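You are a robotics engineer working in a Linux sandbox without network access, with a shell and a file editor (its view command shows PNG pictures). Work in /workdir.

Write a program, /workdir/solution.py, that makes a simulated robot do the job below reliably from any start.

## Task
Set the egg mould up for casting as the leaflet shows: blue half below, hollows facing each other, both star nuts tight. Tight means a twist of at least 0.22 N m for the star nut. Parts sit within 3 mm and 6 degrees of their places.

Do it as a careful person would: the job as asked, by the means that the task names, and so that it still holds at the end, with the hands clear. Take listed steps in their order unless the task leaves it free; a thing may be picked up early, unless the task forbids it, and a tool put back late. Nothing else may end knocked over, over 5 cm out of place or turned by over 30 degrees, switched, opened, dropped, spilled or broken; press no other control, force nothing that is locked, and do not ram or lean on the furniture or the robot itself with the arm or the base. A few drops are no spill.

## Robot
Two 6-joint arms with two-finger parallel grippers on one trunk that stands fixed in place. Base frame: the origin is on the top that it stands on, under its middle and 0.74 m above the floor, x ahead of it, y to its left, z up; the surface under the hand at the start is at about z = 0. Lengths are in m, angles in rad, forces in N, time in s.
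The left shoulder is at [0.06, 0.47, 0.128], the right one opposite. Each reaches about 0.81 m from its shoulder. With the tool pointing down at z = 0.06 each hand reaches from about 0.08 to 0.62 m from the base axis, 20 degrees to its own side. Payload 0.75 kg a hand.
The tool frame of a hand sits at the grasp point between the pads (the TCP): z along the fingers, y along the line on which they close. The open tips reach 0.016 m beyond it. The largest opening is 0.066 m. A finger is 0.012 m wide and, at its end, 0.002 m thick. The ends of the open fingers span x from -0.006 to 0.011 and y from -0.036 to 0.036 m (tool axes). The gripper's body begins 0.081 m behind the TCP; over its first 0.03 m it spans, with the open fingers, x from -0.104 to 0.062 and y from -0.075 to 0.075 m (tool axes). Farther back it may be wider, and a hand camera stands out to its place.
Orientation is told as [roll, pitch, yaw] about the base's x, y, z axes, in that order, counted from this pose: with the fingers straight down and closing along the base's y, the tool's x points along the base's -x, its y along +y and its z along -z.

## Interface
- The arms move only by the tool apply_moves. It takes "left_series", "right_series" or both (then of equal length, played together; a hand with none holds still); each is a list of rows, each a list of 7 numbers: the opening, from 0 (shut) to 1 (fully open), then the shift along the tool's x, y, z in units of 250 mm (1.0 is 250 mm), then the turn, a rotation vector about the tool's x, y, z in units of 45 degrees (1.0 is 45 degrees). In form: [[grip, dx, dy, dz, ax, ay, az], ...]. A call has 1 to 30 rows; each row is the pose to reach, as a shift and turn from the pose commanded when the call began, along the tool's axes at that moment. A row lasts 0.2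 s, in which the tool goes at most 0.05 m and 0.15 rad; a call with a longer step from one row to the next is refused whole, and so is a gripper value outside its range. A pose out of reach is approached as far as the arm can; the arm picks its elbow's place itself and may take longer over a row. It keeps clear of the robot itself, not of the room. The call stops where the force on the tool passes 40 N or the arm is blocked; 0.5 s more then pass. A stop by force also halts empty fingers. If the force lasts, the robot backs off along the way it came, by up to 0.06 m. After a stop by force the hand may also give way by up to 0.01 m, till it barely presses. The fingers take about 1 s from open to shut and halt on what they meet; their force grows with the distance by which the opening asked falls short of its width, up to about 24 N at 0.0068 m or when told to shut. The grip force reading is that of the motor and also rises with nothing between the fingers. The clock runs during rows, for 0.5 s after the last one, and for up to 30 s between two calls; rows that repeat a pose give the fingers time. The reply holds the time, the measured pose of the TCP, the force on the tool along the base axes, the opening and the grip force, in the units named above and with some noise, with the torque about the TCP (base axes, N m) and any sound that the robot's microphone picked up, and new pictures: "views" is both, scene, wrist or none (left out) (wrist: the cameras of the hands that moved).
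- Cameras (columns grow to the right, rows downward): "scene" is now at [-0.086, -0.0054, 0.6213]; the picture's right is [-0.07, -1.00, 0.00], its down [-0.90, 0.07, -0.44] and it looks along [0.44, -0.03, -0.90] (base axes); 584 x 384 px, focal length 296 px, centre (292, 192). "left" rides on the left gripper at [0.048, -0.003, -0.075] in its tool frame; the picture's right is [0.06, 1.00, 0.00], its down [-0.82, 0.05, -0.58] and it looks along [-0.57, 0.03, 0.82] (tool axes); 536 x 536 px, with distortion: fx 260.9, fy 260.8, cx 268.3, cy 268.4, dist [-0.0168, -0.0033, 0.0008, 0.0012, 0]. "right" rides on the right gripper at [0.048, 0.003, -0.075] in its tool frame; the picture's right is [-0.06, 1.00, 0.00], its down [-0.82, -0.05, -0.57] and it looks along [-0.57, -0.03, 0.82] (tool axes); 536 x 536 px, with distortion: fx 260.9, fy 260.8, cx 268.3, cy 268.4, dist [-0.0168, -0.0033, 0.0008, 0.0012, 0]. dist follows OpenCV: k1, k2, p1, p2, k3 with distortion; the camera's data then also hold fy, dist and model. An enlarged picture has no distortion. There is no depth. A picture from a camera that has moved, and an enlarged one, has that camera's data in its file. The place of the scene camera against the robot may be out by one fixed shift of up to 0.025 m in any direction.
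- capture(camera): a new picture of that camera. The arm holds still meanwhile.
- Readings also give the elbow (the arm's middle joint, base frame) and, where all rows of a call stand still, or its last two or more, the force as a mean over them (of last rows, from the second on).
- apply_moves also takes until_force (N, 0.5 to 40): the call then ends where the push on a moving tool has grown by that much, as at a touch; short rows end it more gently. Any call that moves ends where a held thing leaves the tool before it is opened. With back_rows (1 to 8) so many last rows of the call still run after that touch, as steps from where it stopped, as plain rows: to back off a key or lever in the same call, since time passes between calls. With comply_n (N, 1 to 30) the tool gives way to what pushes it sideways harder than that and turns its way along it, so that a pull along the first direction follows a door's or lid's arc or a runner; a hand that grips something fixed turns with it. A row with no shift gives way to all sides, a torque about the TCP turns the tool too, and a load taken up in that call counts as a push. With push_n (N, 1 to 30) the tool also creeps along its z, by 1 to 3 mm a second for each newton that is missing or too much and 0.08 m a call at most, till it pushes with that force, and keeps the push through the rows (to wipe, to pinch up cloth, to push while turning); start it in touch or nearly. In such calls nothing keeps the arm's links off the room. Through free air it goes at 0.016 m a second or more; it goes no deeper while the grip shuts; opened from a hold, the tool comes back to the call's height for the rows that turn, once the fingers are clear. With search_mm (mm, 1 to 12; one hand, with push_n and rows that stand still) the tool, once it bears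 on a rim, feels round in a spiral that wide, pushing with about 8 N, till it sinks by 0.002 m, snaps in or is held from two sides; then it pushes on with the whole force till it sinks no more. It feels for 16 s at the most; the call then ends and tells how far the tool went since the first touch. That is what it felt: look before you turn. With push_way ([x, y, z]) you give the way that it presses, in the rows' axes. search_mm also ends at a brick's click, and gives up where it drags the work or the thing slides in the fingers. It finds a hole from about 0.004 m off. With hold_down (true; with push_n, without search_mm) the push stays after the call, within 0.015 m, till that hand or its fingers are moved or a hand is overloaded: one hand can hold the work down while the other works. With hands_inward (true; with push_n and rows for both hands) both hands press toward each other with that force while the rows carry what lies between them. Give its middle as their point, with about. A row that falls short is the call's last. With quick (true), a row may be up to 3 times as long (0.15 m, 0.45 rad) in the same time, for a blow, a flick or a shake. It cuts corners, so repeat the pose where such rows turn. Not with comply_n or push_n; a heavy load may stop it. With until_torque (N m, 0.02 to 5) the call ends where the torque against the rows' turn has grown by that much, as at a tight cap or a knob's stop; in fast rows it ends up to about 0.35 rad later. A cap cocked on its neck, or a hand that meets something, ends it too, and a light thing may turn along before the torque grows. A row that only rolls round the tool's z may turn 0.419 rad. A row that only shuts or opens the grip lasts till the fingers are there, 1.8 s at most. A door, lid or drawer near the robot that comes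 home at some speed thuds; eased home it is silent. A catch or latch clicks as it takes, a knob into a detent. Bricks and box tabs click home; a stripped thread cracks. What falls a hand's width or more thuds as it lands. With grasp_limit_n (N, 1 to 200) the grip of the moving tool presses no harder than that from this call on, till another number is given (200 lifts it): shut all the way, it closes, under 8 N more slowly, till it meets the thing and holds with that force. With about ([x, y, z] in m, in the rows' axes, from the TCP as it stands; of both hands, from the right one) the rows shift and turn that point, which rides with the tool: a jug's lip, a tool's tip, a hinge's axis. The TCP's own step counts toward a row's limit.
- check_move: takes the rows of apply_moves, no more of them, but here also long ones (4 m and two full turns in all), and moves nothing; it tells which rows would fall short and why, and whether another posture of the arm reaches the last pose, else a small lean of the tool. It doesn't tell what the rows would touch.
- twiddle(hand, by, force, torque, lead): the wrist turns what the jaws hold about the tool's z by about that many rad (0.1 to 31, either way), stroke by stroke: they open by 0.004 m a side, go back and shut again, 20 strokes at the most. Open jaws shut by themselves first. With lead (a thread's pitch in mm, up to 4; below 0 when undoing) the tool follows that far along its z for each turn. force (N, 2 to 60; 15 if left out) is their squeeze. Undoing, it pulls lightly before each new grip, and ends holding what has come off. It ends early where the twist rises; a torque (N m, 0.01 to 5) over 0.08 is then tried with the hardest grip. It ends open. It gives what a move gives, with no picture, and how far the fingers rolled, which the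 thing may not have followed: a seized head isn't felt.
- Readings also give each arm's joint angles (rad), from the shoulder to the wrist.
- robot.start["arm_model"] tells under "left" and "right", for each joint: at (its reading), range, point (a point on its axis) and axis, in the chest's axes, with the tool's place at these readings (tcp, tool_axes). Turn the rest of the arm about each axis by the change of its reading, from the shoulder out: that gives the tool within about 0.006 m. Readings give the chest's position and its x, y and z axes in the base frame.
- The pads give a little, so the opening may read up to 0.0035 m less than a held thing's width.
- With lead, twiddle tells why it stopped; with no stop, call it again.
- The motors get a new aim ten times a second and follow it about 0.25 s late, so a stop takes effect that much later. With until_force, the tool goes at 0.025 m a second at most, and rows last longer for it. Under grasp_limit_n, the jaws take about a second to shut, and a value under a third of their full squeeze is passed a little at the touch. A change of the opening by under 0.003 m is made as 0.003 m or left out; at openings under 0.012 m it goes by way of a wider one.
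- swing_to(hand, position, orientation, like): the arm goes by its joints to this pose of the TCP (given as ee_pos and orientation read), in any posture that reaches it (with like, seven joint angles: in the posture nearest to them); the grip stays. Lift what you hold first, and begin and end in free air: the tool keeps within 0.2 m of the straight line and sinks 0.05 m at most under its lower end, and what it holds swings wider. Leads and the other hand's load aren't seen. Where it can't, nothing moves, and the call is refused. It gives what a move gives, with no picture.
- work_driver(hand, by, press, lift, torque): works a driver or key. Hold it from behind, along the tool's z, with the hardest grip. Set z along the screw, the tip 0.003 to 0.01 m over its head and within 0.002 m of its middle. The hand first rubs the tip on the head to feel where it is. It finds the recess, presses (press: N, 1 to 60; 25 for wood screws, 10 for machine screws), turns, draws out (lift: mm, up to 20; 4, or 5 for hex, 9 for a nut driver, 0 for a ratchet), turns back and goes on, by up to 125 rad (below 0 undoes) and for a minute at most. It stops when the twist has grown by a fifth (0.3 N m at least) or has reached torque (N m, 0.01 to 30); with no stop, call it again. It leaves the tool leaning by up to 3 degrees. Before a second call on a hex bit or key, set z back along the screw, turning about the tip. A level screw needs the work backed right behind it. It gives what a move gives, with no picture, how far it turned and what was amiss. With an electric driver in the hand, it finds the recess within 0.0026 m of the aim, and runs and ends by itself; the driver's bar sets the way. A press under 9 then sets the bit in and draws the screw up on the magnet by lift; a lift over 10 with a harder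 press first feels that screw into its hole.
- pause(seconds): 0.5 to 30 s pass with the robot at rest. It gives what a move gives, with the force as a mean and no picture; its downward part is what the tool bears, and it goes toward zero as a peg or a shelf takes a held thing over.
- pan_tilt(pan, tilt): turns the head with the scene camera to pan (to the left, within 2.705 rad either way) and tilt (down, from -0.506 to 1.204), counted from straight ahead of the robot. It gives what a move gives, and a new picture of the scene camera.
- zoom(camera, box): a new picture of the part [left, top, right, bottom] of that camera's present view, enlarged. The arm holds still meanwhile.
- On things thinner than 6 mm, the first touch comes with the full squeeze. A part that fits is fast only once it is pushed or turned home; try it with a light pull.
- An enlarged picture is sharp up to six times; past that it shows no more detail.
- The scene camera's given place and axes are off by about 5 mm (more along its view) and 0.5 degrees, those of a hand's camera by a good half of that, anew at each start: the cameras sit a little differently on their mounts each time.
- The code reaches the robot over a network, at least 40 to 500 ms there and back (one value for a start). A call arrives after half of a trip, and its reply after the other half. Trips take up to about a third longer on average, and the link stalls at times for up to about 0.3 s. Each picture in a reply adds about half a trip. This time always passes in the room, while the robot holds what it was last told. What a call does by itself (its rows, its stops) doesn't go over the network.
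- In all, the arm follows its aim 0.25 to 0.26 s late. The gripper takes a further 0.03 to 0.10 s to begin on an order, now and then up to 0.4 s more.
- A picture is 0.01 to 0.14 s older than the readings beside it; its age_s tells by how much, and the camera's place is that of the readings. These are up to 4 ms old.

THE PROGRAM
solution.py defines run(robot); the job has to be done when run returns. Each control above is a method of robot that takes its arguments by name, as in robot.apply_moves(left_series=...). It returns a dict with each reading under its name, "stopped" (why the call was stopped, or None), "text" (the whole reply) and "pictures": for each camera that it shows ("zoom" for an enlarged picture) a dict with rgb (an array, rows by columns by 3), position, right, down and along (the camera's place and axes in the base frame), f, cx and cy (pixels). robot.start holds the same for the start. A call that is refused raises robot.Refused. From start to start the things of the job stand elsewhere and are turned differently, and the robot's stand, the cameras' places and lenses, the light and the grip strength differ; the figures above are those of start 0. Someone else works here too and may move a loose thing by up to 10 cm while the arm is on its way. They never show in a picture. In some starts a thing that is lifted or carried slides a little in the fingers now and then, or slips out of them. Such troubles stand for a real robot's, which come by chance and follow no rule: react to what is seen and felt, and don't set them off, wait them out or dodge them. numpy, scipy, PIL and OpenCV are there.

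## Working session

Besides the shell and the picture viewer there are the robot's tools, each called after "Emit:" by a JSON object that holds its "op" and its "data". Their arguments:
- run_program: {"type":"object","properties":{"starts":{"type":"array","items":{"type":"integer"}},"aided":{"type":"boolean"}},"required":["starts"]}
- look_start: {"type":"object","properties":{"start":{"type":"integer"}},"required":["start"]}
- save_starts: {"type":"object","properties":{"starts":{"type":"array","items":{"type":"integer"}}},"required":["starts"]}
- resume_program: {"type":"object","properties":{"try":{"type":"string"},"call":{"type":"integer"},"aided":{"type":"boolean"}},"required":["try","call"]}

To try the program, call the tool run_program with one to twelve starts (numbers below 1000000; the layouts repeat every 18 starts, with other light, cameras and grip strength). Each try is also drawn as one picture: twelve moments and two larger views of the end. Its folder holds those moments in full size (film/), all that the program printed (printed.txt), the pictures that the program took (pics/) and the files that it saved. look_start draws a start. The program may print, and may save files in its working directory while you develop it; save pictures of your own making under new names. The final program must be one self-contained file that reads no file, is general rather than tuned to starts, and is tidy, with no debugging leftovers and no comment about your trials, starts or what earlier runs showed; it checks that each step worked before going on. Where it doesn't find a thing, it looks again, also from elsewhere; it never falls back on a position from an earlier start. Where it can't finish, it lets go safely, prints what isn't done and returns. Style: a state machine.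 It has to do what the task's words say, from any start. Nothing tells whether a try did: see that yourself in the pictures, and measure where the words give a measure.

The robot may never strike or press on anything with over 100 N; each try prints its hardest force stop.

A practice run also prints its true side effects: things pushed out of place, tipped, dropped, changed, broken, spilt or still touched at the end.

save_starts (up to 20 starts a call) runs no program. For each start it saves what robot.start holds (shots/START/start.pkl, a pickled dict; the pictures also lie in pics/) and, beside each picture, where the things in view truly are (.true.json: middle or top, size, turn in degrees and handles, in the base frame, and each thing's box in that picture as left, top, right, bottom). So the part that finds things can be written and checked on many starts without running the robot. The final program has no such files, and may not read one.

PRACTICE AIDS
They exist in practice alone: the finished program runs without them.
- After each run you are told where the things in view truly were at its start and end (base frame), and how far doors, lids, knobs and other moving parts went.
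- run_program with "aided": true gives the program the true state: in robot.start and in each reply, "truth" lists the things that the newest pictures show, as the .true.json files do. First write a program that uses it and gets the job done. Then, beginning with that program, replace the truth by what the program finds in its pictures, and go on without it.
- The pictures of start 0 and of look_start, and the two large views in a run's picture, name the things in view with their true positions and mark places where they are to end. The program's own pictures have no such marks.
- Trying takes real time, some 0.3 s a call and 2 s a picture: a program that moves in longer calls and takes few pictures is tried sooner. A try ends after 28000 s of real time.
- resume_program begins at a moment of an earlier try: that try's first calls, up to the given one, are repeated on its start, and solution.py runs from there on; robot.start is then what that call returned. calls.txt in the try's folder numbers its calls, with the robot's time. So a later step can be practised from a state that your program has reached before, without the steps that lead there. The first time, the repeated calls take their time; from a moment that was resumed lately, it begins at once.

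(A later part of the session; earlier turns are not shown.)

View /workdir/tmp/a.png

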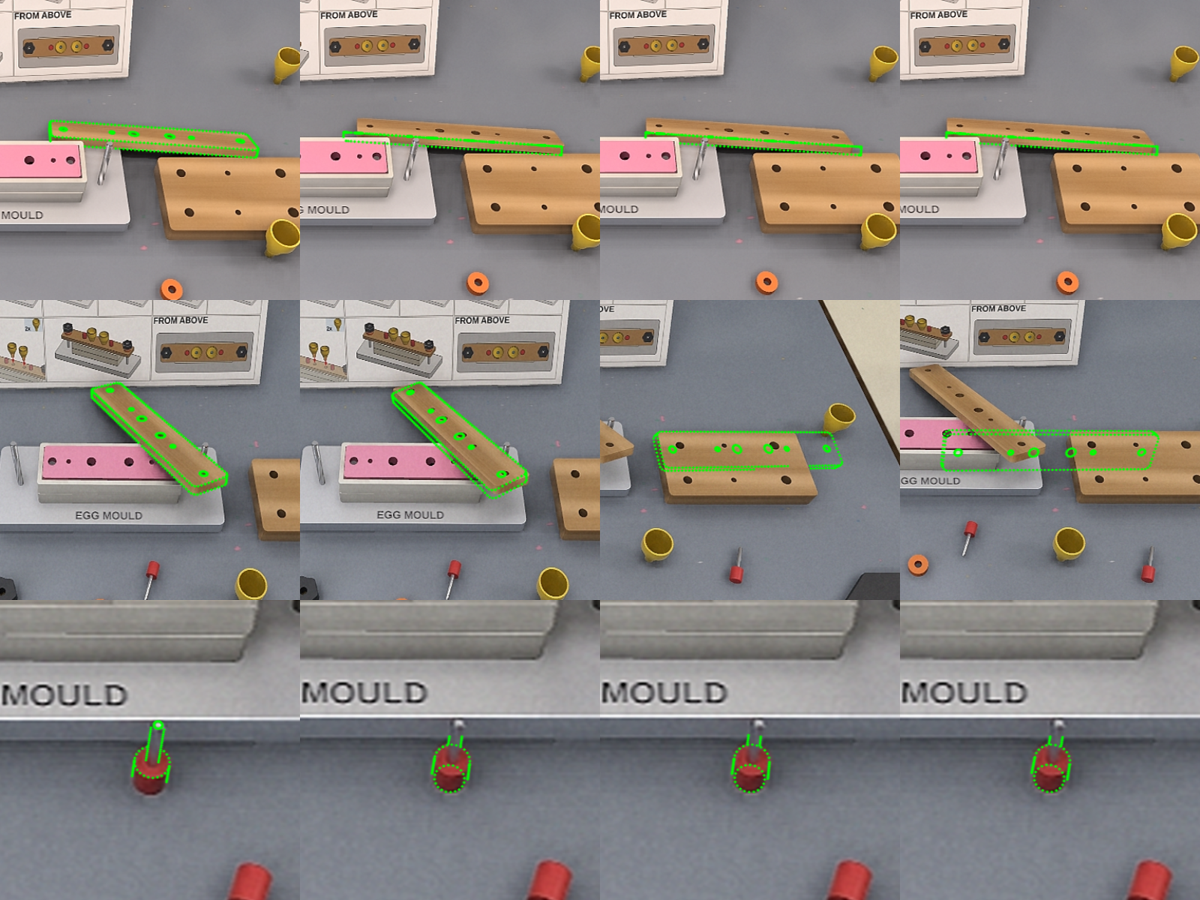

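```bash
cd /workdir && wc -l src/*.py && cat dev/mk.sh && cat src/j_job.py
```

```text
   82 src/a_head.py
  167 src/b_shapes.py
  203 src/c_fit.py
   60 src/d_kin.py
  114 src/e_parts.py
  135 src/f_belief.py
  192 src/g_arm.py
  387 src/h_bench.py
  193 src/i_plan.py
  473 src/j_job.py
 2006 total
#!/bin/bash
cd /workdir; cat src/*.py "$@" > solution.py; python3 -m py_compile solution.py && wc -l solution.py


# ---------------------------------------------------------------- the job

PITCH = 1.25 * MM
TIGHT = 0.3                             # N m, with a margin over the 0.22 asked for
PATIENCE = 30                           # troubles before the job is given up
MOVED = doubt(10, 0.2, 0.2, 6)          # how far a loose thing is sought round its place
AMISS = doubt(4, 4, 4, 4)               # and one that has been put down
TURNED = doubt(0.2, 0.4, 0.2, 6)        # the slack in the pose of a nut on its stud
SETTLED = doubt(0.3, 0.1, 0.1, 0.1)     # in that of a part that others have been put on
LEANING = lever(-UP * GUIDE.height / 2, 0) @ doubt(0.3, 0.1, 2, 0) @ lever(-UP * GUIDE.height / 2, 0).T
PROBES = np.array([0, 1.8, -1.8, 3.6, -3.6]) * MM      # where a core pin is tried, along the camera's line of sight
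LOOKOUTS = [np.array([x, y, 0]) for x in (0.08, 0.27, 0.46) for y in (-0.45, -0.15, 0.15, 0.45)]


class Seat:
    """Where a part belongs, in mm along the base and above its underside.

    entry: the height of the part's underside at which it begins to engage; play: how far off it may be there;
    host: the part whose place decides where exactly that is.
    """

    def __init__(self, kind, x, z, entry, play, host=BASE):
        self.kind, self.host, self.thing = kind, host, None
        self.offset, self.depth, self.play = np.array([x, 0, z]) * MM, (entry - z) * MM, play * MM
        self.stops = 0      # how many times in a row a nut here has stood the full twist

    def done(self):
        return self.thing is not None and (self.kind is not NUT or self.stops >= 2)


def leaflet_steps():
    """The seats in the leaflet's order; those of one step may be filled either way round."""
    def pair(kind, x, *more):
        return [Seat(kind, side * x, *more) for side in (-1, 1)]

    return [pair(GUIDE, 74, 8, 20, 1.5), [Seat(BLUE, 0, 20, 60, 1.3)], [Seat(PINK, 0, 42, 60, 1.3)],
            [Seat(JACKET, 0, 20, 64, 0.9, PINK)], [Seat(JACKET, 0, 41, 64, 0.9, PINK)], [Seat(PLATE, 0, 64, 98, 1.3)],
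            pair(SPACER, 118, 74, 98, 1.5), pair(NUT, 118, 83, 98, 1.2), pair(CORE, 53, 44, 74, 1.3, PLATE),
            pair(SPOUT, 24, 58, 74, 1.0, PLATE)]


class Job:
    """The state machine. Each state does one thing, checks it, and returns the next state."""

    def __init__(self, robot):
        self.robot, self.bench = robot, Bench(robot)
        self.planner, self.steps = Planner(self.bench), leaflet_steps()
        self.arm = self.thing = self.stance = self.seat = self.site = self.lookouts = None
        self.troubles = self.rounds = self.tries = 0
        self.inspected, self.aside = False, np.zeros(3)

    def run(self):
        state = self.survey
        while state:
            try:
                state = state()
            except (Trouble, self.robot.Refused, ValueError, cv2.error) as trouble:
                print(f"{state.__name__}: {trouble}")
                self.troubles += 1
                if state == self.leave:
                    state = self.report
                else:
                    state = self.recover if self.troubles < PATIENCE + 3 else self.leave

    # -- seats and what is in them

    def open_step(self):
        return next((step for step in self.steps if not all(seat.done() for seat in step)), [])

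    def exposed(self):
        """The filled seats whose parts nothing holds down."""
        filled = [[seat for seat in step if seat.thing] for step in self.steps if any(seat.thing for seat in step)]
        return [seat for step in filled for seat in step if step is filled[-1] or seat.kind is CORE]

    def seat_pose(self, seat):
        host, = self.bench.all(seat.host)
        along = host.pose if host.pose[:3, 0] @ self.bench.base.pose[:3, 0] > 0 else host.pose @ flat(0, 0, np.pi)
        return along @ pose(seat.offset - (host.seat.offset if host.seat else 0))

    def seat_site(self, thing, seat):
        return Site(self.planner, thing, self.seat_pose(seat), seat.depth + 20 * MM)

    def in_place(self, thing, seat):
        """Whether the thing sits in the seat; a nut does so anywhere on its stud."""
        T = inv(self.seat_pose(seat)) @ thing.place()
        off = carry(T, thing.kind.middle) - thing.kind.middle
        if thing.kind is NUT:
            return norm(off[:2]) < 5 * MM and off[2] < seat.depth
        ends = carry(T, thing.kind.feet)
        return (norm(off[:2]) < 2.5 * MM and np.ptp(ends[:, 1]) < 5 * MM and np.abs(ends[:, 2]).max() < 3 * MM
                and T[2, 2] > np.cos(5.5 * DEG))

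    def take_stock(self):
        """Counts a part as seated if it is seen in its place, however it got there, and as loose if it is not."""
        for seat in self.exposed():
            if not self.in_place(seat.thing, seat):
                print(f"the {seat.kind.name} is not in its place")
                self.bench.unseat(seat.thing)
        for seat in self.open_step():
            for thing in self.bench.all(seat.kind):
                if thing.found and not (thing.seat or thing.arm or seat.thing) and self.in_place(thing, seat):
                    self.bench.lay_down(thing, thing.pose, seat)

    # -- the thing in hand

    def goal(self):
        """Where the held thing is to be put."""
        return (self.seat_pose(self.seat) if self.seat else self.site.pose) @ self.stance.turn

    def tool_for(self, rise):
        """The tool's pose that has the held thing that much above its goal."""
        T = self.goal()
        if self.seat and self.thing.kind.soft:
            T = nudge(T, self.pin_lean() * np.clip(rise / self.seat.depth, 0, 1))
        return shifted(T @ inv(self.thing.pose), UP * rise + self.aside)

    def pin_lean(self):
        """The nudge that takes a mould half from over its seat to over the tops of the guide pins."""
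        pins, top = self.steps[0], UP * GUIDE.height
        a, b = (carry(seat.thing.pose, top) - carry(self.seat_pose(seat), top) for seat in pins)
        return np.r_[(a + b)[:2] / 2, 0, 0, 0, (b - a) @ self.bench.base.pose[:3, 1] / norm(pins[1].offset - pins[0].offset)]

    def grip_pose(self, rise=0.0):
        return shifted(self.thing.pose @ self.stance.turn @ self.stance.grip.tool, UP * rise)

    def height(self):
        """How far the part's underside is above its seat, at its highest."""
        return carry(inv(self.seat_pose(self.seat)) @ self.thing.place(), self.thing.kind.feet)[:, 2].max()

    def holding(self):
        return -4.5 * MM < self.arm.opening - self.stance.grip.width < 5 * MM

    def check_hold(self):
        if not self.holding():
            raise Trouble(f"the {self.thing.kind.name} is not between the fingers")

    # -- moves that several states share

    def travel(self, arm, T, then=None):
        """Takes the tool through free air to T, if the robot agrees to that and to the pose that is to follow."""
        path = self.planner.way(arm, arm.joints(T))
        if then is not None and not arm.can_follow(path + [arm.joints(then)]):
            self.planner.shunned.append((arm, then, 5.0))
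            return False
        arm.play(path)
        return True

    def park(self, *arms):
        for arm in arms:
            home = pose((0.26, 0.48 * np.sign(arm.chain.shoulder[1]), 0.3), DOWN)
            if norm(arm.read[:3, 3] - home[:3, 3]) > 0.03:
                self.travel(arm, home)

    def take_turn(self, arm):
        self.arm = arm
        self.park(*(other for other in self.bench.arms if other is not arm))

    def lift(self, arm, height):
        """Goes straight up, as far as the arm reaches."""
        tops = [shifted(arm.tool(), UP * height * share) for share in (1, 0.7, 0.4)]
        for top in [T for T in tops if arm.chain.room(arm.joints(T)) > 0][:1]:
            arm.line(top, 0.015)

    def sink(self, height, limit, feel=True):
        """Presses the part down towards that height over its seat; true if it gets below the limit."""
        self.arm.line(self.tool_for(height), 0.004, press=True)
        self.check_hold()
        if self.height() > limit and feel:
            self.arm.feel_in()
            self.check_hold()
            self.bench.loosen(self.bench.base, doubt(1, 0, 0, 0.5))
        return self.height() <= limit

    def watch(self, slack=None, jump=None):
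        """Looks at the thing with the hand's camera; it has to be there."""
        thing = self.thing
        if thing not in self.bench.look(self.arm, thing, slack, jump):
            if not thing.seat:
                self.bench.doubt_sighting(thing)
            raise Trouble(f"the {thing.kind.name} is not where it was")

    def twist(self, turns):
        """Turns the nut on by so many turns; true if it got tight before."""
        arm, nut = self.arm, self.thing
        reply = arm.take(self.robot.twiddle(hand=arm.hand, by=float(2 * np.pi * turns), lead=PITCH / MM, torque=TIGHT))
        arm.lose_aim()
        arm.width = arm.opening
        nut.pose = shifted(nut.pose, -UP * PITCH * reply["fingers rolled"] / (2 * np.pi))
        self.bench.loosen(self.bench.base, doubt(2, 0, 0, 1))
        return "torque" in (reply["stopped"] or "")

    # -- states: finding out what is to be done next

    def survey(self):
        self.park(*self.bench.arms)
        self.bench.survey(self.bench.head_eye(np.pad(GRID[::20, ::20].reshape(-1, 2), ((0, 0), (0, 1))), 8 / 3))
        return self.inspect if self.exposed() and self.bench.base.found else self.choose

    def inspect(self):
        """Looks closely at the mould from the head."""
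        bench = self.bench
        self.park(*bench.arms)
        eye = bench.head_eye(carry(bench.base.pose, lattice((-165, -70, 0), (165, 70, 120))), 4.5)
        if not bench.anchor(eye, [bench.base] + bench.riders(bench.base)):
            raise Trouble("the mould is not where it was")
        exposed = self.exposed()
        for thing in bench.riders(bench.base):
            slack = LEANING if thing.kind is GUIDE else SETTLED
            if thing.seat not in exposed:
                bench.observe(eye, thing, slack)
                continue
            if thing.kind is not NUT and not self.in_place(thing, thing.seat):      # judged afresh by this camera
                bench.lay_down(thing, self.seat_pose(thing.seat), thing.seat)
            if not bench.observe(eye, thing, slack, AMISS, least=0.35):
                print(f"the {thing.kind.name} is not to be seen in its place")
                bench.lose(thing)
        self.inspected = True
        return self.choose

    def search(self):
        """Looks again with the head, then with the hands from place to place, nearest to where the thing was first."""
        if self.lookouts is None:
            self.lookouts = sorted(LOOKOUTS, key=lambda point: -norm(point - self.thing.middle()))
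            return self.survey
        if not self.lookouts:
            self.lookouts, self.bench.mirages = None, []
            self.troubles += PATIENCE // 2 - 1
            raise Trouble(f"no {self.thing.kind.name} is to be found")
        lookout = self.planner.lookout(self.lookouts.pop())
        if lookout:
            arm, T = lookout
            self.take_turn(arm)
            arm.width = FULL_OPENING
            if self.travel(arm, T, T):
                self.bench.scan(arm)
        return self.choose

    def choose(self):
        bench = self.bench
        if self.arm and self.arm.load:
            return self.reroute
        self.take_stock()
        step = self.open_step()
        if not step:
            return self.report if self.inspected else self.inspect
        if self.troubles >= PATIENCE or self.rounds >= 100:
            return self.leave
        seats, things = [seat for seat in step if not seat.thing], [t for t in bench.all(step[0].kind) if not t.seat]
        if not bench.base.found or seats and not any(thing.found for thing in things):
            self.thing = things[0] if bench.base.found else bench.base
            return self.search
        self.lookouts, self.tries = None, 0
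        if seats:
            self.choose_part([thing for thing in things if thing.found], seats)
        else:
            self.choose_nut(step)
        return self.approach

    def choose_part(self, things, seats):
        routes = {}
        for thing in things:
            start = self.planner.start(thing)
            for seat in seats:
                site = self.seat_site(thing, seat)
                routes[thing, seat] = (*self.planner.route(start, site), site)

        def total(pair):
            rest = [route[0] for (thing, seat), route in routes.items() if thing is not pair[0] and seat is not pair[1]]
            return routes[pair][0] + 0.99 * min(min(rest, default=0), 20)

        self.thing, seat = min(routes, key=total)
        cost, stance, self.site, site = routes[self.thing, seat]
        if not np.isfinite(cost):
            self.bench.doubt_sighting(self.thing)
            raise Trouble(f"no hand gets the {self.thing.kind.name} to its place")
        self.stance, self.seat = stance, seat if self.site is site else None

    def choose_nut(self, seats):
        """The nuts come down by turns, since one alone would lever the plate up at its other end."""
        self.seat = max(seats, key=lambda seat: (not seat.stops, seat is not self.seat, -seat.stops))
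        self.thing = self.seat.thing
        site = Site(self.planner, self.thing, self.thing.pose)
        self.stance = min((site.stance(arm, NUT.grips[0]) for arm in self.bench.arms), key=lambda s: s.cost)
        if self.stance.arm is None:
            raise Trouble("no hand gets to the star nut")

    def reroute(self):
        """Finds anew where the held thing can go: into a seat while there are tries left, else onto the table."""
        thing, grip, planner = self.thing, self.stance.grip, self.planner
        self.tries += 2
        hopeful = grip.final and self.tries <= 6 and self.troubles < PATIENCE and self.bench.base.found
        as_held = pose(R=DOWN) @ thing.pose
        as_held = shifted(as_held, -UP * carry(as_held, thing.kind.points)[:, 2].min())
        for options in ([(seat, self.seat_site(thing, seat)) for seat in self.open_step()
                         if hopeful and seat.kind is thing.kind and not seat.thing],
                        [(None, spot) for spot in planner.spots(thing)],
                        [(None, spot) for spot in planner.spots_for(thing, as_held)]):
            costs = [site.best(self.arm, grip, inv(thing.pose)).cost for _, site in options]
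            if np.isfinite(costs).any():
                self.seat, self.site = options[np.argmin(costs)]
                return self.carry_over
        return self.leave

    # -- states: taking a thing

    def approach(self):
        arm, thing = self.stance.arm, self.thing
        self.take_turn(arm)
        self.rounds, self.inspected, arm.width = self.rounds + 1, False, self.stance.width
        if not self.travel(arm, self.grip_pose(RISE), self.grip_pose()):
            return self.choose
        planned = thing.middle()
        self.watch(*((TURNED, AMISS) if thing.seat else (doubt(2, 0.2, 0.2, 2), MOVED)))
        return self.descend if norm(thing.middle() - planned) < 20 * MM else self.choose

    def descend(self):
        arm = self.arm
        tips = [(0.004, side * arm.width / 2, TIP) for side in (-1, 1)]
        jump = None if self.thing.seat else MOVED
        arm.line(self.grip_pose(24 * MM))
        self.watch(None, jump)
        arm.settle(self.grip_pose(22 * MM), tips, 1.5 * MM, 4 * MM)
        arm.line(self.grip_pose(), 0.01)
        self.watch(None, jump)
        if max(arm.miss(self.grip_pose(), tips)) > 6 * MM:
            raise Trouble(f"the fingers did not get round the {self.thing.kind.name}")
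        arm.settle(self.grip_pose(), tips, (0.6 if self.thing.seat else 1.0) * MM, 1.2 * MM, 3)
        return self.screw if self.thing.seat else self.grasp

    def grasp(self):
        arm, thing = self.arm, self.thing
        arm.fingers(0)
        self.check_hold()
        self.bench.take_up(arm, thing, thing.pose @ self.stance.turn, self.stance.grip)
        step = self.planner.sidestep(arm)
        if step.any():
            arm.line(shifted(arm.tool(), step), 0.005)
        self.lift(arm, RISE - step[2])
        self.check_hold()
        self.bench.look(arm)
        return self.carry_over

    def carry_over(self):
        stance = self.site.best(self.arm, self.stance.grip, inv(self.thing.pose))
        if stance.arm is None:
            return self.reroute
        self.stance, self.aside = stance, np.zeros(3)
        if not self.travel(self.arm, self.tool_for(self.site.rise), self.tool_for(0)):
            return self.carry_over
        return self.sight if self.seat else self.put_down

    # -- states: putting it down

    def put_down(self):
        self.bench.look(self.arm)
        self.arm.line(self.tool_for(8 * MM))
        self.check_hold()
        self.arm.line(self.tool_for(-3 * MM), 0.004)
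        return self.release

    def sight(self):
        """Finds the base with the hand's camera; where the held thing hides it, from a little to either side."""
        base = self.bench.base
        for aside in (-40, 40) if self.thing.kind is PLATE else (0, -40, 40):
            if aside:
                self.arm.line(shifted(self.tool_for(self.site.rise), base.pose[:3, 1] * np.sign(base.pose[0, 1]) * aside * MM))
            self.check_hold()
            if any(thing.seat or thing is base for thing in self.bench.look(self.arm)):
                return self.align
        raise Trouble("the base is not in sight")

    def align(self):
        arm, seat = self.arm, self.seat
        for rise in (10 * MM, 5 * MM, 4 * MM, 4 * MM, 4 * MM):
            T, feet = self.tool_for(seat.depth + rise), carry(self.thing.pose, self.thing.kind.feet)
            sideways, height = arm.miss(T, feet)
            if rise < 5 * MM and sideways < 0.6 * seat.play and height < 2.5 * MM:
                break
            arm.line(T)
            arm.settle(T, feet, 0.6 * seat.play, 2 * MM, 3)
            self.check_hold()
            self.bench.look(arm)
        return self.insert

    def insert(self):
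        """Presses the part a little way in. A core pin would swing in the fingers if it had to feel for its hole."""
        seat = self.seat
        self.tries += 1
        if not self.sink(seat.depth - 8 * MM, seat.depth - 4.5 * MM, feel=seat.kind is not CORE):
            return self.back_off
        return self.start_nut if seat.kind is NUT else self.push_home

    def push_home(self):
        """Presses on, and at last past the seat; a part that seems to follow that far has given in the fingers."""
        if self.height() > 13 * MM:
            height = max(self.height() - 16 * MM, 3 * MM)
            return self.push_home if self.sink(height, height + 5 * MM) else self.back_off
        return self.release if self.sink(-7 * MM, 3 * MM) and self.height() > -5.5 * MM else self.back_off

    def back_off(self):
        arm, kind = self.arm, self.thing.kind
        arm.line(self.tool_for(self.site.rise), 0.01)
        if self.tries >= len(PROBES):
            raise Trouble(f"the {kind.name} does not go in")
        if kind is CORE:
            self.aside = unit((self.thing.place() - arm.tool() @ arm.mount)[:3, 3] * (1, 1, 0)) * PROBES[self.tries]
        return self.inspect if kind.soft else self.sight

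    def start_nut(self):
        self.arm.play([self.arm.q])
        self.bench.lay_down(self.thing, shifted(self.goal(), UP * self.height()), self.seat)
        self.twist(2.0)
        return self.withdraw

    def screw(self):
        tight = self.twist(np.clip((self.height() - 0.6 * MM) / PITCH, 0.8, 2.4))
        self.seat.stops = self.seat.stops + 1 if tight else 0
        return self.withdraw

    def release(self):
        self.arm.play([self.arm.q])
        self.arm.fingers(self.stance.width)
        self.bench.lay_down(self.thing, self.goal(), self.seat)
        return self.withdraw

    def withdraw(self):
        self.lift(self.arm, 35 * MM)
        turning = self.seat and self.thing.kind is NUT
        self.watch(TURNED if turning else None, AMISS)
        return self.inspect if self.seat and not turning else self.choose

    # -- states: after trouble, and at the end

    def recover(self):
        """Makes sure what is in the hand, frees it from its surroundings, and has the table looked over."""
        arm, thing = self.arm, self.thing
        if self.stance and self.stance.arm:
            self.planner.shunned.append((self.stance.arm, self.stance.tool, 1.5))
        if arm and arm.load:
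            arm.fingers(0)
            if not self.holding():
                self.bench.lose(thing)
                if self.seat:
                    thing.hints.append((self.seat_pose(self.seat), doubt(1.5, 3, 2, 2)))
        if arm and not arm.load and arm.width < MM and arm.opening > 3 * MM:
            arm.fingers(arm.opening + 14 * MM)
        if arm and arm.read[2, 3] < 0.2:
            self.lift(arm, 55 * MM)
        return self.survey

    def leave(self):
        """Gives up: lowers what is still held onto what is under it, lets go, and gets out of the way."""
        arm = self.arm
        if arm and arm.load:
            arm.line(shifted(arm.tool(), -UP * self.bench.fall(arm.load)), 0.01)
            arm.fingers(FULL_OPENING)
            self.bench.lose(arm.load)
            self.lift(arm, RISE)
        self.park(*self.bench.arms)
        return self.report

    def report(self):
        left = [seat for step in self.steps for seat in step if not seat.done()]
        for seat in left:
            print(f"Not done: a {seat.kind.name} is not {'tight' if seat.thing else 'in its place'}.")
        if not left:
            print("The mould is set up.")


def run(robot):
    Job(robot).run()
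```

```bash
cd /workdir && cat src/a_head.py src/e_parts.py
```

```text
import cv2
import numpy as np
from scipy.optimize import linprog
from scipy.spatial import ConvexHull
from scipy.spatial.transform import Rotation

MM = 0.001
DEG = np.pi / 180
HANDS = ("left", "right")
DOWN = np.diag([-1.0, 1.0, -1.0])       # tool axes with the fingers straight down
UP = np.array([0.0, 0.0, 1.0])


# ---------------------------------------------------------------- poses (4 x 4)

def rot(vec):
    return cv2.Rodrigues(np.asarray(vec, float))[0]


def rotvec(R):
    return Rotation.from_matrix(R).as_rotvec()


def pose(p=(0, 0, 0), R=None):
    T = np.eye(4)
    T[:3, 3] = p
    if R is not None:
        T[:3, :3] = R
    return T


def flat(x, y, yaw=0.0, z=0.0):
    return pose((x, y, z), rot((0, 0, yaw)))


def inv(T):
    return pose(-T[:3, :3].T @ T[:3, 3], T[:3, :3].T)


def carry(T, pts):
    return np.asarray(pts) @ T[:3, :3].T + T[:3, 3]


def nudge(T, d):
    """T shifted by d[:3] and turned about its own origin by d[3:], in the outer axes."""
    return pose(T[:3, 3] + d[:3], rot(d[3:]) @ T[:3, :3])


def gap(A, B):
    """The nudge that takes B to A."""
    return np.r_[A[:3, 3] - B[:3, 3], rotvec(A[:3, :3] @ B[:3, :3].T)]


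def shifted(T, d):
    return pose(T[:3, 3] + d, T[:3, :3])


def heading(T):
    return np.arctan2(T[1, 0], T[0, 0])


def wrap(a, period=2 * np.pi):
    return (a + period / 2) % period - period / 2


def norm(v):
    return np.linalg.norm(v, axis=-1)


def unit(v):
    return v / np.maximum(norm(v), 1e-12)[..., None]


def spread(*sigmas):
    return np.diag(np.square(sigmas))


def lattice(low, high, step=15):
    """Points that fill a box, which is given in mm."""
    sides = [np.linspace(a, b, int(np.ceil((b - a) / step)) + 1) for a, b in zip(low, high)]
    return np.stack(np.meshgrid(*sides), -1).reshape(-1, 3) * MM


# ---------------------------------------------------------------- the parts of the set (sizes in mm)

ORIGIN = np.eye(4)
TIP = 16 * MM           # from the TCP to the finger ends
FULL_OPENING = 66 * MM


def lying(height, middle, slope=0.0):
    """A turned part on its side along x, its top towards +x, with a point of its axis over the origin."""
    return pose((0, 0, height * MM), rot((0, np.pi / 2 - slope * DEG, 0))) @ pose((0, 0, -middle * MM))


def is_standing(T):
    return abs(T[2, 2]) > 0.99


def is_propped(T):
    """Whether a part can only lie so while it leans on something."""
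    return abs(T[2, 2]) > 0.4 and not is_standing(T)


class Grip:
    """A way to hold a part: the tool's pose in the part's axes, leaning about the line of closing."""

    def __init__(self, width, pinch, depth, lean, along=0, offset=3.0, cost=0.0, final=True, roll=0):
        R = rot((roll * DEG, 0, 0)) @ rot((0, lean * DEG, 0)) @ DOWN
        self.width, self.cost, self.final = width * MM, cost, final
        self.pinch = np.array([offset * MM, 0, TIP - depth * MM])
        self.tool = pose(np.array([along, 0, pinch]) * MM - R @ self.pinch, R)


def grips(width, pinch, room, leans, fallen=False, **more):
    """Grips at several leans, each as deep as the room under the pinch lets the finger ends go."""
    tilts = [abs(90 * fallen - abs(lean)) * DEG for lean in leans]
    return [Grip(width, pinch, min(8.0, (room - 5 * np.sin(t)) / np.cos(t)), lean, **more) for lean, t in zip(leans, tilts)]


def bar_grips(width, pinch, room):
    return [g for along in (0, -20, 20) for g in grips(width, pinch, room, LEANS, along=along, cost=abs(along) / 15)]


class Kind:
    """A sort of thing. Its origin is the middle of its underside as it sits in the set, its length along x.

    colour: brightness, red over blue and green over both, as logarithms against the table, and their tolerances.
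    rests: the ways it can lie on the table. folds: how many turns about z look alike, 0 for all.
    face: the solid that shows the colour.
    """

    def __init__(self, name, solids, colour=None, grips=(), rests=(ORIGIN,), folds=2, face=None, soft=False):
        self.name, self.colour, self.grips, self.rests, self.folds = name, colour, grips, rests, folds
        self.body, self.face, self.soft = [(solid, ORIGIN) for solid in solids], face or solids[0], soft
        self.low, self.high = np.min([s.low for s in solids], 0), np.max([s.high for s in solids], 0)
        self.height, self.middle = self.high[2], (self.low + self.high) / 2
        self.radius = norm(self.high - self.middle)
        self.points = np.vstack([s.points for s in solids])
        self.feet = np.array([(x * (folds == 2), 0, 0) for x in (self.low[0], self.high[0])])   # what has to be in place
        self.turns = np.array([flat(0, 0, a) for a in np.linspace(0, 2 * np.pi, folds or 24, endpoint=False)])

    def distance(self, p):
        return np.min([solid.distance(p) for solid, _ in self.body], 0)


def both(*holes):
    return [(side * x, 0, diameter) for x, diameter in holes for side in (-1, 1)]


def egg(side):
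    c, s = circle(28).T
    return np.c_[side * (38.9 + 20.8 * c), 14.7 * s * (1 - 0.135 * c)]


LEANS = (0, -10, 10, -20, 20, -30, 30)
WOOD = (0.0, 0.65, 0.08), (0.3, 0.2, 0.1)
STUD = [(3.85, 20), (3.85, 96), (2.9, 98)]

BASE = Kind("base", [Slab(300, 110, 20, 8.4, both((74, 11)), feet=2.4)]
            + [Lathe(STUD, at=(x, 0), rings=[2]) for x in (-118, 118)],
            ((0.38, 0.06, 0.0), (0.16, 0.12, 0.08)))
BLOCK = Kind("pin block", [Slab(190, 100, 24, 6, [(x, y, d) for x, d in ((-68, 11), (-8, 6.5), (60, 12.3)) for y in (-27, 27)])],
             WOOD, folds=1)
GUIDE = Kind("guide pin", [Lathe([(3.7, 0), (5, 2.5), (5, 49.5), (3.7, 52)], rings=[0, 3])], None,
             grips(10, 42, 20, (0, -10, -20, -30)) + grips(10, 38, 4, (-55, -45, -35), True) + grips(10, 26, 4, (-90, 90), True, final=False),
             [lying(5, 26)], folds=0)
BLUE = Kind("blue half", [Slab(170, 44, 22, 3.6, both((74, 10.4)), marks=[egg(-1), egg(1)])],
            ((0.1, -0.65, 0.11), (0.35, 0.25, 0.15)), bar_grips(44, 11, 8), soft=True)
PINK = Kind("pink half", [Slab(170, 44, 22, 3.6, both((74, 10.4), (53, 5.4), (24, 11.4)))],
            ((0.2, 0.33, -0.27), (0.35, 0.22, 0.13)), bar_grips(44, 11, 8), soft=True)
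JACKET = Kind("jacket", [Slab(183, 57, 21, 4.4, window=(171, 45))], ((0.42, 0.12, 0.02), (0.2, 0.17, 0.08)),
              bar_grips(57, 11, 8))
PLATE = Kind("clamp plate", [Slab(270, 50, 10, 7.1, both((118, 8.7), (53, 5.4), (24, 11.6)))], WOOD,
             bar_grips(50, 5, 3.5) + grips(50, 7.5, 3, LEANS, cost=3.0, final=False))
SPACER = Kind("spacer", [Lathe([(12, 0), (12, 9)], [(4.5, 0), (4.5, 9)])], ((-0.05, 1.2, 0.03), (0.3, 0.35, 0.14)),
              grips(24, 4.5, 3, LEANS), folds=0)
NUT = Kind("star nut", [Lathe([(16.4, 3.7), (16.4, 17)], [(4.35, 3.7), (4.35, 17)], lobes=1.24),
                        Lathe([(9, 0), (9, 3.7)], [(4.35, 0), (4.35, 3.7)], rings=[])], ((-0.8, 0.03, 0.0), (0.42, 0.2, 0.1)),
           grips(31, 10.5, 7, [0], offset=0.0) + grips(31, 10.5, 7, LEANS[1:], final=False), folds=6)
CORE = Kind("core pin", [Lathe([(7, 30), (7, 44.8), (5.8, 46)], rings=[0, 2]), Lathe([(1.6, 0), (2.5, 2), (2.5, 30)], rings=[0])],
            ((-0.35, 1.05, -0.45), (0.45, 0.45, 0.18)),
            grips(14, 38, 5.5, (-55, -45, -35), True) + grips(14, 38, 5.5, (55, 45), True, cost=2.5)
            + grips(14, 38, 5.5, (-90, 90, -75, 75, -105, 105, -135, 135), True, final=False)
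            + [Grip(46, 23, 3.4, 0, cost=1.5, final=False, roll=roll) for roll in (-90, 90)],
            [lying(7, 38), lying(33, 38, 60), lying(22, 38, 35), lying(10, 38, -32), lying(8, 38, -90)], folds=0)
SPOUT = Kind("spout", [Lathe([(4.8, 0), (5.5, 1), (5.5, 16), (9, 16.01), (9, 19), (17, 36), (17, 50)],
                             [(3.5, 0), (3.5, 16), (7, 19), (15, 36), (15, 50)], rings=[0, 6])],
             ([(-0.5, 1.6, 0.6), (0.05, 1.1, 0.36)], [(0.8, 0.6, 0.25), (0.4, 0.4, 0.16)]),
             grips(34, 43, 6, LEANS + (-40, 40)) + grips(34, 43, 8, (-72, 72), True, final=False)
             + [Grip(34, 42, 4, lean, final=False) for lean in (-126, 126)],
             [ORIGIN, lying(16.2, 36, 18), lying(14, 36, -90)], folds=0)
LEAFLET = Kind("leaflet", [Wire([[(-0.21, -0.019, 0.001), (0.21, -0.019, 0.001)]]
                                + [[(x, -0.019, 0), (x, 0.009, 0.05)] for x in (-0.21, 0.21)])],
               ((0.5, 0.08, 0.0), (0.22, 0.18, 0.08)), folds=1, face=Slab(420, 16, 1, 1))
LEAFLET_STAND = Hull([(x, y, z) for x in (-0.21, 0.21) for y, z in ((-0.019, 0), (0.127, 0.266), (0.27, 0))])
```

```bash
cd /workdir && cat src/f_belief.py src/g_arm.py
```

```text
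# ---------------------------------------------------------------- what is known, and how well

def lever(start, end):
    """Turns a nudge about one point into the same motion about another."""
    J = np.eye(6)
    J[:3, 3:] = np.cross(np.eye(3), end - start).T
    return J


def axes(R):
    return np.kron(np.eye(2), R)


def doubt(across, up, tilt, spin):
    """A pose's covariance from deviations in mm and degrees."""
    return spread(across * MM, across * MM, up * MM, tilt * DEG, tilt * DEG, spin * DEG)


class Belief:
    """One Kalman filter over the poses of all things and the errors of the arms and the head."""

    def __init__(self):
        self.items, self.cov = [], np.zeros((0, 0))

    def add(self, item):
        item.rows = slice(len(self.cov), len(self.cov) + 6)
        self.items.append(item)
        self.cov = np.pad(self.cov, (0, 6))
        return item

    def matrix(self, links):
        H = np.zeros((6, len(self.cov)))
        for item, J in links:
            H[:, item.rows] += J
        return H

    def derive(self, item, T, cov, links=()):
        """Gives the item a new pose whose error follows the linked items', with cov on top."""
        H = self.matrix(links)
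        cross = H @ self.cov
        self.cov[item.rows], self.cov[:, item.rows] = cross, cross.T
        self.cov[item.rows, item.rows] = cross @ H.T + cov
        item.pose = T

    def loosen(self, item, cov, riders=()):
        """The item may have moved by cov, and the riders with it."""
        G = np.zeros((len(self.cov), 6))
        for other in (item, *riders):
            G[other.rows] = lever(item.pose[:3, 3], other.pose[:3, 3])
        self.cov += G @ cov @ G.T

    def variance(self, links):
        H = self.matrix(links)
        return H @ self.cov @ H.T

    def absorb(self, links, noise, fit):
        H = self.matrix(links)
        cross = self.cov @ H.T
        gain = cross @ np.linalg.inv(np.eye(6) + fit.information @ (H @ cross + noise))
        step = gain @ (fit.information + fit.stiffness) @ gap(fit.pose, fit.guess)
        self.cov -= gain @ fit.information @ cross.T
        self.cov = (self.cov + self.cov.T) / 2
        for item in self.items:
            item.pose = nudge(item.pose, step[item.rows])


class Error:
    """How far a true pose is from the one reported."""

    def __init__(self, belief, cov):
        belief.derive(belief.add(self), ORIGIN, cov)

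    def value(self):
        return gap(self.pose, ORIGIN)


class Thing:
    """Its pose is in the base frame, or in the tool's axes while an arm holds it."""

    def __init__(self, belief, kind):
        self.kind, self.arm, self.seat, self.found = kind, None, None, False
        self.hints = []     # poses to try first when it is lost
        belief.derive(belief.add(self), ORIGIN, np.zeros((6, 6)))

    def place(self):
        return self.arm.tool() @ self.pose if self.arm else self.pose

    def body(self):
        """Its solids; a rubber one is as much narrower as the fingers squeeze it."""
        squeeze = self.arm.opening / (2 * self.kind.high[1]) if self.arm and self.kind.soft else 1
        return [(solid, np.diag([1, min(1, squeeze), 1, 1])) for solid, _ in self.kind.body]

    def middle(self):
        return carry(self.place(), self.kind.middle)

    def about_middle(self, cov, T=None):
        """A covariance meant for the thing's middle, as one for its origin; a round thing gets no spin."""
        T = self.pose if T is None else T
        J = lever(carry(T, self.kind.middle), T[:3, 3])
        if not self.kind.folds:
            J[3:, 3:] -= np.outer(T[:3, 2], T[:3, 2])
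        return J @ cov @ J.T


class Eye:
    """A picture, the place it was taken from, and the errors that this place depends on."""

    def __init__(self, view, read, errors, arm=None, blockers=()):
        self.view, self.read, self.errors, self.pivot = view, read, errors, read[:3, 3]
        self.arm, self.blockers = arm, list(blockers)

    def place(self):
        return nudge(self.read, sum(error.value() for error in self.errors)) @ (self.arm.mount if self.arm else ORIGIN)

    def sight(self, thing):
        """The thing's pose in the camera's axes, and how it moves with the belief's items."""
        if thing.arm is self.arm is not None:
            back = inv(self.arm.mount)
            return back @ thing.pose, [(thing, axes(back[:3, :3]))]
        back, T = inv(self.place()), thing.place()
        turn = axes(back[:3, :3])
        return back @ T, [(thing, turn)] + [(e, -turn @ lever(self.pivot, T[:3, 3])) for e in self.errors]

    def in_front(self, thing, T, others):
        """The solids that may hide a thing whose pose in the camera's axes is T."""
        centre, found = carry(T, thing.kind.middle), list(self.blockers)
        for other in others:
            if other is not thing and other.found:
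                B = self.sight(other)[0]
                c = carry(B, other.kind.middle)
                nearest = centre * np.clip(c @ centre / (centre @ centre), 0, 1)
                if norm(c - nearest) < other.kind.radius + thing.kind.radius:
                    found += [(solid, B, (1.5 if other.arm else -0.3) * MM) for solid, _ in other.kind.body]
        return found

# ---------------------------------------------------------------- an arm

BLADE = np.array([(8.9, 0, 16.4), (-1.1, -0.2, 15.5), (8.9, 1, 16.4), (-1.1, 1, 15.5), (19, 27, -38), (-21, 27, -38),
                  (19, 5.5, -38), (-23.4, 6.1, -45), (-23, 7.5, -61), (-23, 27, -61), (19, 6, -61), (19, 27, -61)]) * MM
KNUCKLE = np.array([(x, y, z) for y in (5, 27) for x, z in
                    ((19, -40), (27, -46), (29, -52), (27, -59), (15, -80), (-20, -80), (-20, -60))]) * MM
FINGER_LINES = np.array([(8.88, 0.19, 16.33), (-1.1, -0.17, 15.46), (-23.45, 6.17, -45), (16.37, 20.02, -24)]) * MM
FINGER_HULLS = [(Hull(corners * (1, side, 1)), side) for corners in (BLADE, KNUCKLE) for side in (1, -1)]


class Trouble(Exception):
    """A step did not work."""


def unwound(rows):
    """The rows with their turns counted on past a half turn."""
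    for last, row in zip(rows, rows[1:]):
        turn = np.array(row[4:])
        row[4:] = min(turn, turn - 8 * unit(turn), key=lambda t: norm(t - last[4:])).tolist()
    return rows


class Arm:
    """Moves one arm against the friction of its joints and keeps track of where its hand truly is."""

    LOCAL = doubt(2.0, 2.0, 0.7, 0.7)       # the part of the reading's error that changes with the posture
    STIFFNESS = 850.0                       # N/m, up and down

    def __init__(self, robot, hand, belief):
        self.robot, self.hand, self.belief = robot, hand, belief
        self.chain = Chain(robot.start["arm_model"][hand], robot.start["chest position"])
        self.fixed, self.local = Error(belief, doubt(4, 4, 3, 3)), Error(belief, self.LOCAL)
        self.take(robot.start)
        self.lose_aim()
        self.seen_at, self.width = self.q, FULL_OPENING
        self.mount = inv(self.read) @ View(robot.start["pictures"][hand]).given
        self.mount_known, self.load = False, None

    def take(self, reply):
        R = Rotation.from_euler("xyz", reply[self.hand + "_orientation"]).as_matrix() @ DOWN
        self.read = pose(reply[self.hand + "_ee_pos"], R)
        self.q, self.opening = self.chain.joints(self.read), reply[self.hand + "_opening"]
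        return reply

    # -- true and read poses

    def likeness(self, q):
        return np.exp(-0.5 * np.sum(np.square((q - self.seen_at) / (0.6, 0.6, 0.8, 1.0, 1.0, 1.5))))

    def error(self, q):
        return self.fixed.value() + self.likeness(q) * self.local.value()

    def tool(self):
        return nudge(self.read, self.error(self.q))

    def joints(self, T):
        """The joint readings at which the tool truly has the pose T."""
        return self.chain.joints(nudge(T, -self.error(self.chain.joints(T))))

    def room(self, tools):
        error, read = self.fixed.value(), tools.copy()
        read[..., :3, :3] = rot(-error[3:]) @ tools[..., :3, :3]
        read[..., :3, 3] -= error[:3]
        return self.chain.room(self.chain.joints(read))

    def slide(self):
        """How a held thing may slide in the fingers, in the tool's axes: mostly the way its weight pulls."""
        cov = spread(1.5 * MM, 0.1 * MM, 1.5 * MM, 0.3 * DEG, 5 * DEG, 0.3 * DEG)
        down = self.tool()[2, :3] * (1, 0, 1) * 6 * MM
        cov[:3, :3] += np.outer(down, down)
        return cov

    # -- friction

    def friction(self, q):
        """How far the aim must lie from each joint to bear its weight, and how much farther to make it slide."""
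        _, wrist, T = self.chain.links(q)
        out = norm((0.75 * wrist + 0.25 * T[:3, 3] - self.chain.shoulder)[:2])
        return (np.array([0, 7.3 - 57 * out, -7.5, 0, -1.5, 0]) * 1e-3,
                np.array([2.3, 29.5 * out, 6.8, 2.4, 3.0, 2.4]) * 1e-3)

    def rest_aim(self, q):
        return self.chain.tool(q + self.friction(q)[0])

    def row(self, T):
        step = inv(self.aim) @ T
        return np.r_[self.width / FULL_OPENING, step[:3, 3] / 0.25, rotvec(step[:3, :3]) / (np.pi / 4)].tolist()

    def rows(self, aims):
        """Aims as rows from the present aim, with rows put in where a step is too long."""
        rows = []
        for last, T in zip([self.aim] + aims, aims):
            d = gap(T, last)
            count = int(max(norm(d[:3]) / 0.047, norm(d[3:]) / 0.143)) + 1
            rows += [self.row(nudge(last, d * (k + 1) / count)) for k in range(count)]
        return unwound(rows)

    def send(self, aims):
        """Plays the aims in as many calls as they need; gives the reason if one is stopped."""
        while aims:
            count = len(aims)
            while len(rows := self.rows(aims[:count])) > 30:
                count -= 1
            reply = self.take(self.robot.apply_moves(**{self.hand + "_series": rows}))
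            if reply["stopped"]:
                self.lose_aim()
                return reply["stopped"]
            self.aim, aims = aims[count - 1], aims[count:]

    def play(self, path, press=False):
        """Goes through the joint angles. Unless it is to press, it then eases off to where friction holds it still."""
        aims, lead, last = [], np.zeros(6), self.q
        for q in path:
            sag, band = self.friction(q)
            moving = np.abs(q - last) > 4e-4
            lead, last = np.where(moving, np.sign(q - last), lead), np.where(moving, q, last)
            aims.append(self.chain.tool(q + sag + lead * band))
        aims += aims[-1:] if press else aims[-1:] * 2 + [self.rest_aim(path[-1])]
        stopped = self.send(aims)
        if stopped:
            raise Trouble(f"the {self.hand} arm was stopped: {stopped}")
        if not press:
            self.landings += 1
            self.aim = nudge(self.aim, gap(self.read, self.chain.tool(path[-1])) * max(1 / self.landings, 0.15))

    def lose_aim(self):
        """After a move that the robot steered itself, the aim is learnt anew from where the next moves land."""
        self.aim, self.landings = self.rest_aim(self.q), 0

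    def line(self, T, step=0.02, press=False):
        """Goes straight to the true pose T."""
        start = self.tool()
        d = gap(T, start)
        count = int(max(norm(d[:3]) / step, norm(d[3:]) / (4 * step))) + 1
        path = [self.joints(nudge(start, d * (k + 1) / count)) for k in range(count)]
        if self.chain.room(np.array(path)).min() < min(0, self.chain.room(self.q) - 0.01):
            raise Trouble(f"a move is out of the {self.hand} arm's reach")
        self.play(path, press)

    def feel_in(self, force=10):
        """Lets the robot press straight down and feel round till what it holds sinks in."""
        way = (-UP @ self.tool()[:3, :3]).tolist()
        self.take(self.robot.apply_moves(**{self.hand + "_series": [self.row(self.aim)] * 2},
                                         push_n=force, push_way=way, search_mm=4))
        self.lose_aim()
        self.aim = shifted(self.aim, -UP * force / self.STIFFNESS)

    def can_follow(self, path):
        """Asks the robot whether the arm gets through the joint angles without meeting the robot itself."""
        picks = np.unique(np.linspace(len(path) - 1, 0, 30).astype(int))
        reply = self.robot.check_move(**{self.hand + "_series": unwound([self.row(self.chain.tool(path[k])) for k in picks])})
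        return not any("fall short" in key for key in reply)

    def miss(self, T, points):
        """How far points of the tool are from where the pose T would have them, sideways and in height."""
        d = carry(self.tool(), points) - carry(T, points)
        return norm(d[:, :2]).max(), np.abs(d[:, 2]).max()

    def settle(self, T, points, across, up=2 * MM, tries=4):
        for _ in range(tries):
            sideways, height = self.miss(T, points)
            if sideways < across and height < up:
                break
            self.line(T)

    def fingers(self, width):
        self.width = float(np.clip(width, 0, FULL_OPENING))
        return self.send([self.aim])

    # -- the hand's camera

    def eye(self):
        view = View(self.robot.capture(camera=self.hand)["pictures"][self.hand])
        if not self.mount_known and self.load is None:
            self.calibrate(view)
        keep = self.likeness(self.q)
        self.belief.derive(self.local, nudge(ORIGIN, keep * self.local.value()),
                           (1 - keep ** 2) * self.LOCAL + doubt(0.3, 0.3, 0.08, 0.08), [(self.local, keep * np.eye(6))])
        self.seen_at = self.q
        blockers = [(hull, inv(self.mount) @ pose((0, side * self.opening / 2, 0)), 1.5 * MM) for hull, side in FINGER_HULLS]
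        return Eye(view, self.read, [self.fixed, self.local], self, blockers)

    def calibrate(self, view):
        """Finds how the camera sits on the hand from the fingers' edges in its picture."""
        corners = [(FINGER_LINES + (0, self.opening / 2, 0)) * (1, side, 1) for side in (1, -1)]
        body = [(Wire([c[list(ends)] for c in corners for ends in ((0, 1), (1, 2), (0, 3))]), ORIGIN)]
        guess = inv(self.mount)
        J = lever(np.zeros(3), guess[:3, 3])
        fit = Fit([view], body, guess, J @ doubt(3, 3, 0.3, 0.3) @ J.T)
        if fit.support > 0.5:
            self.mount, self.mount_known = inv(fit.pose), fit.support > 0.7
```

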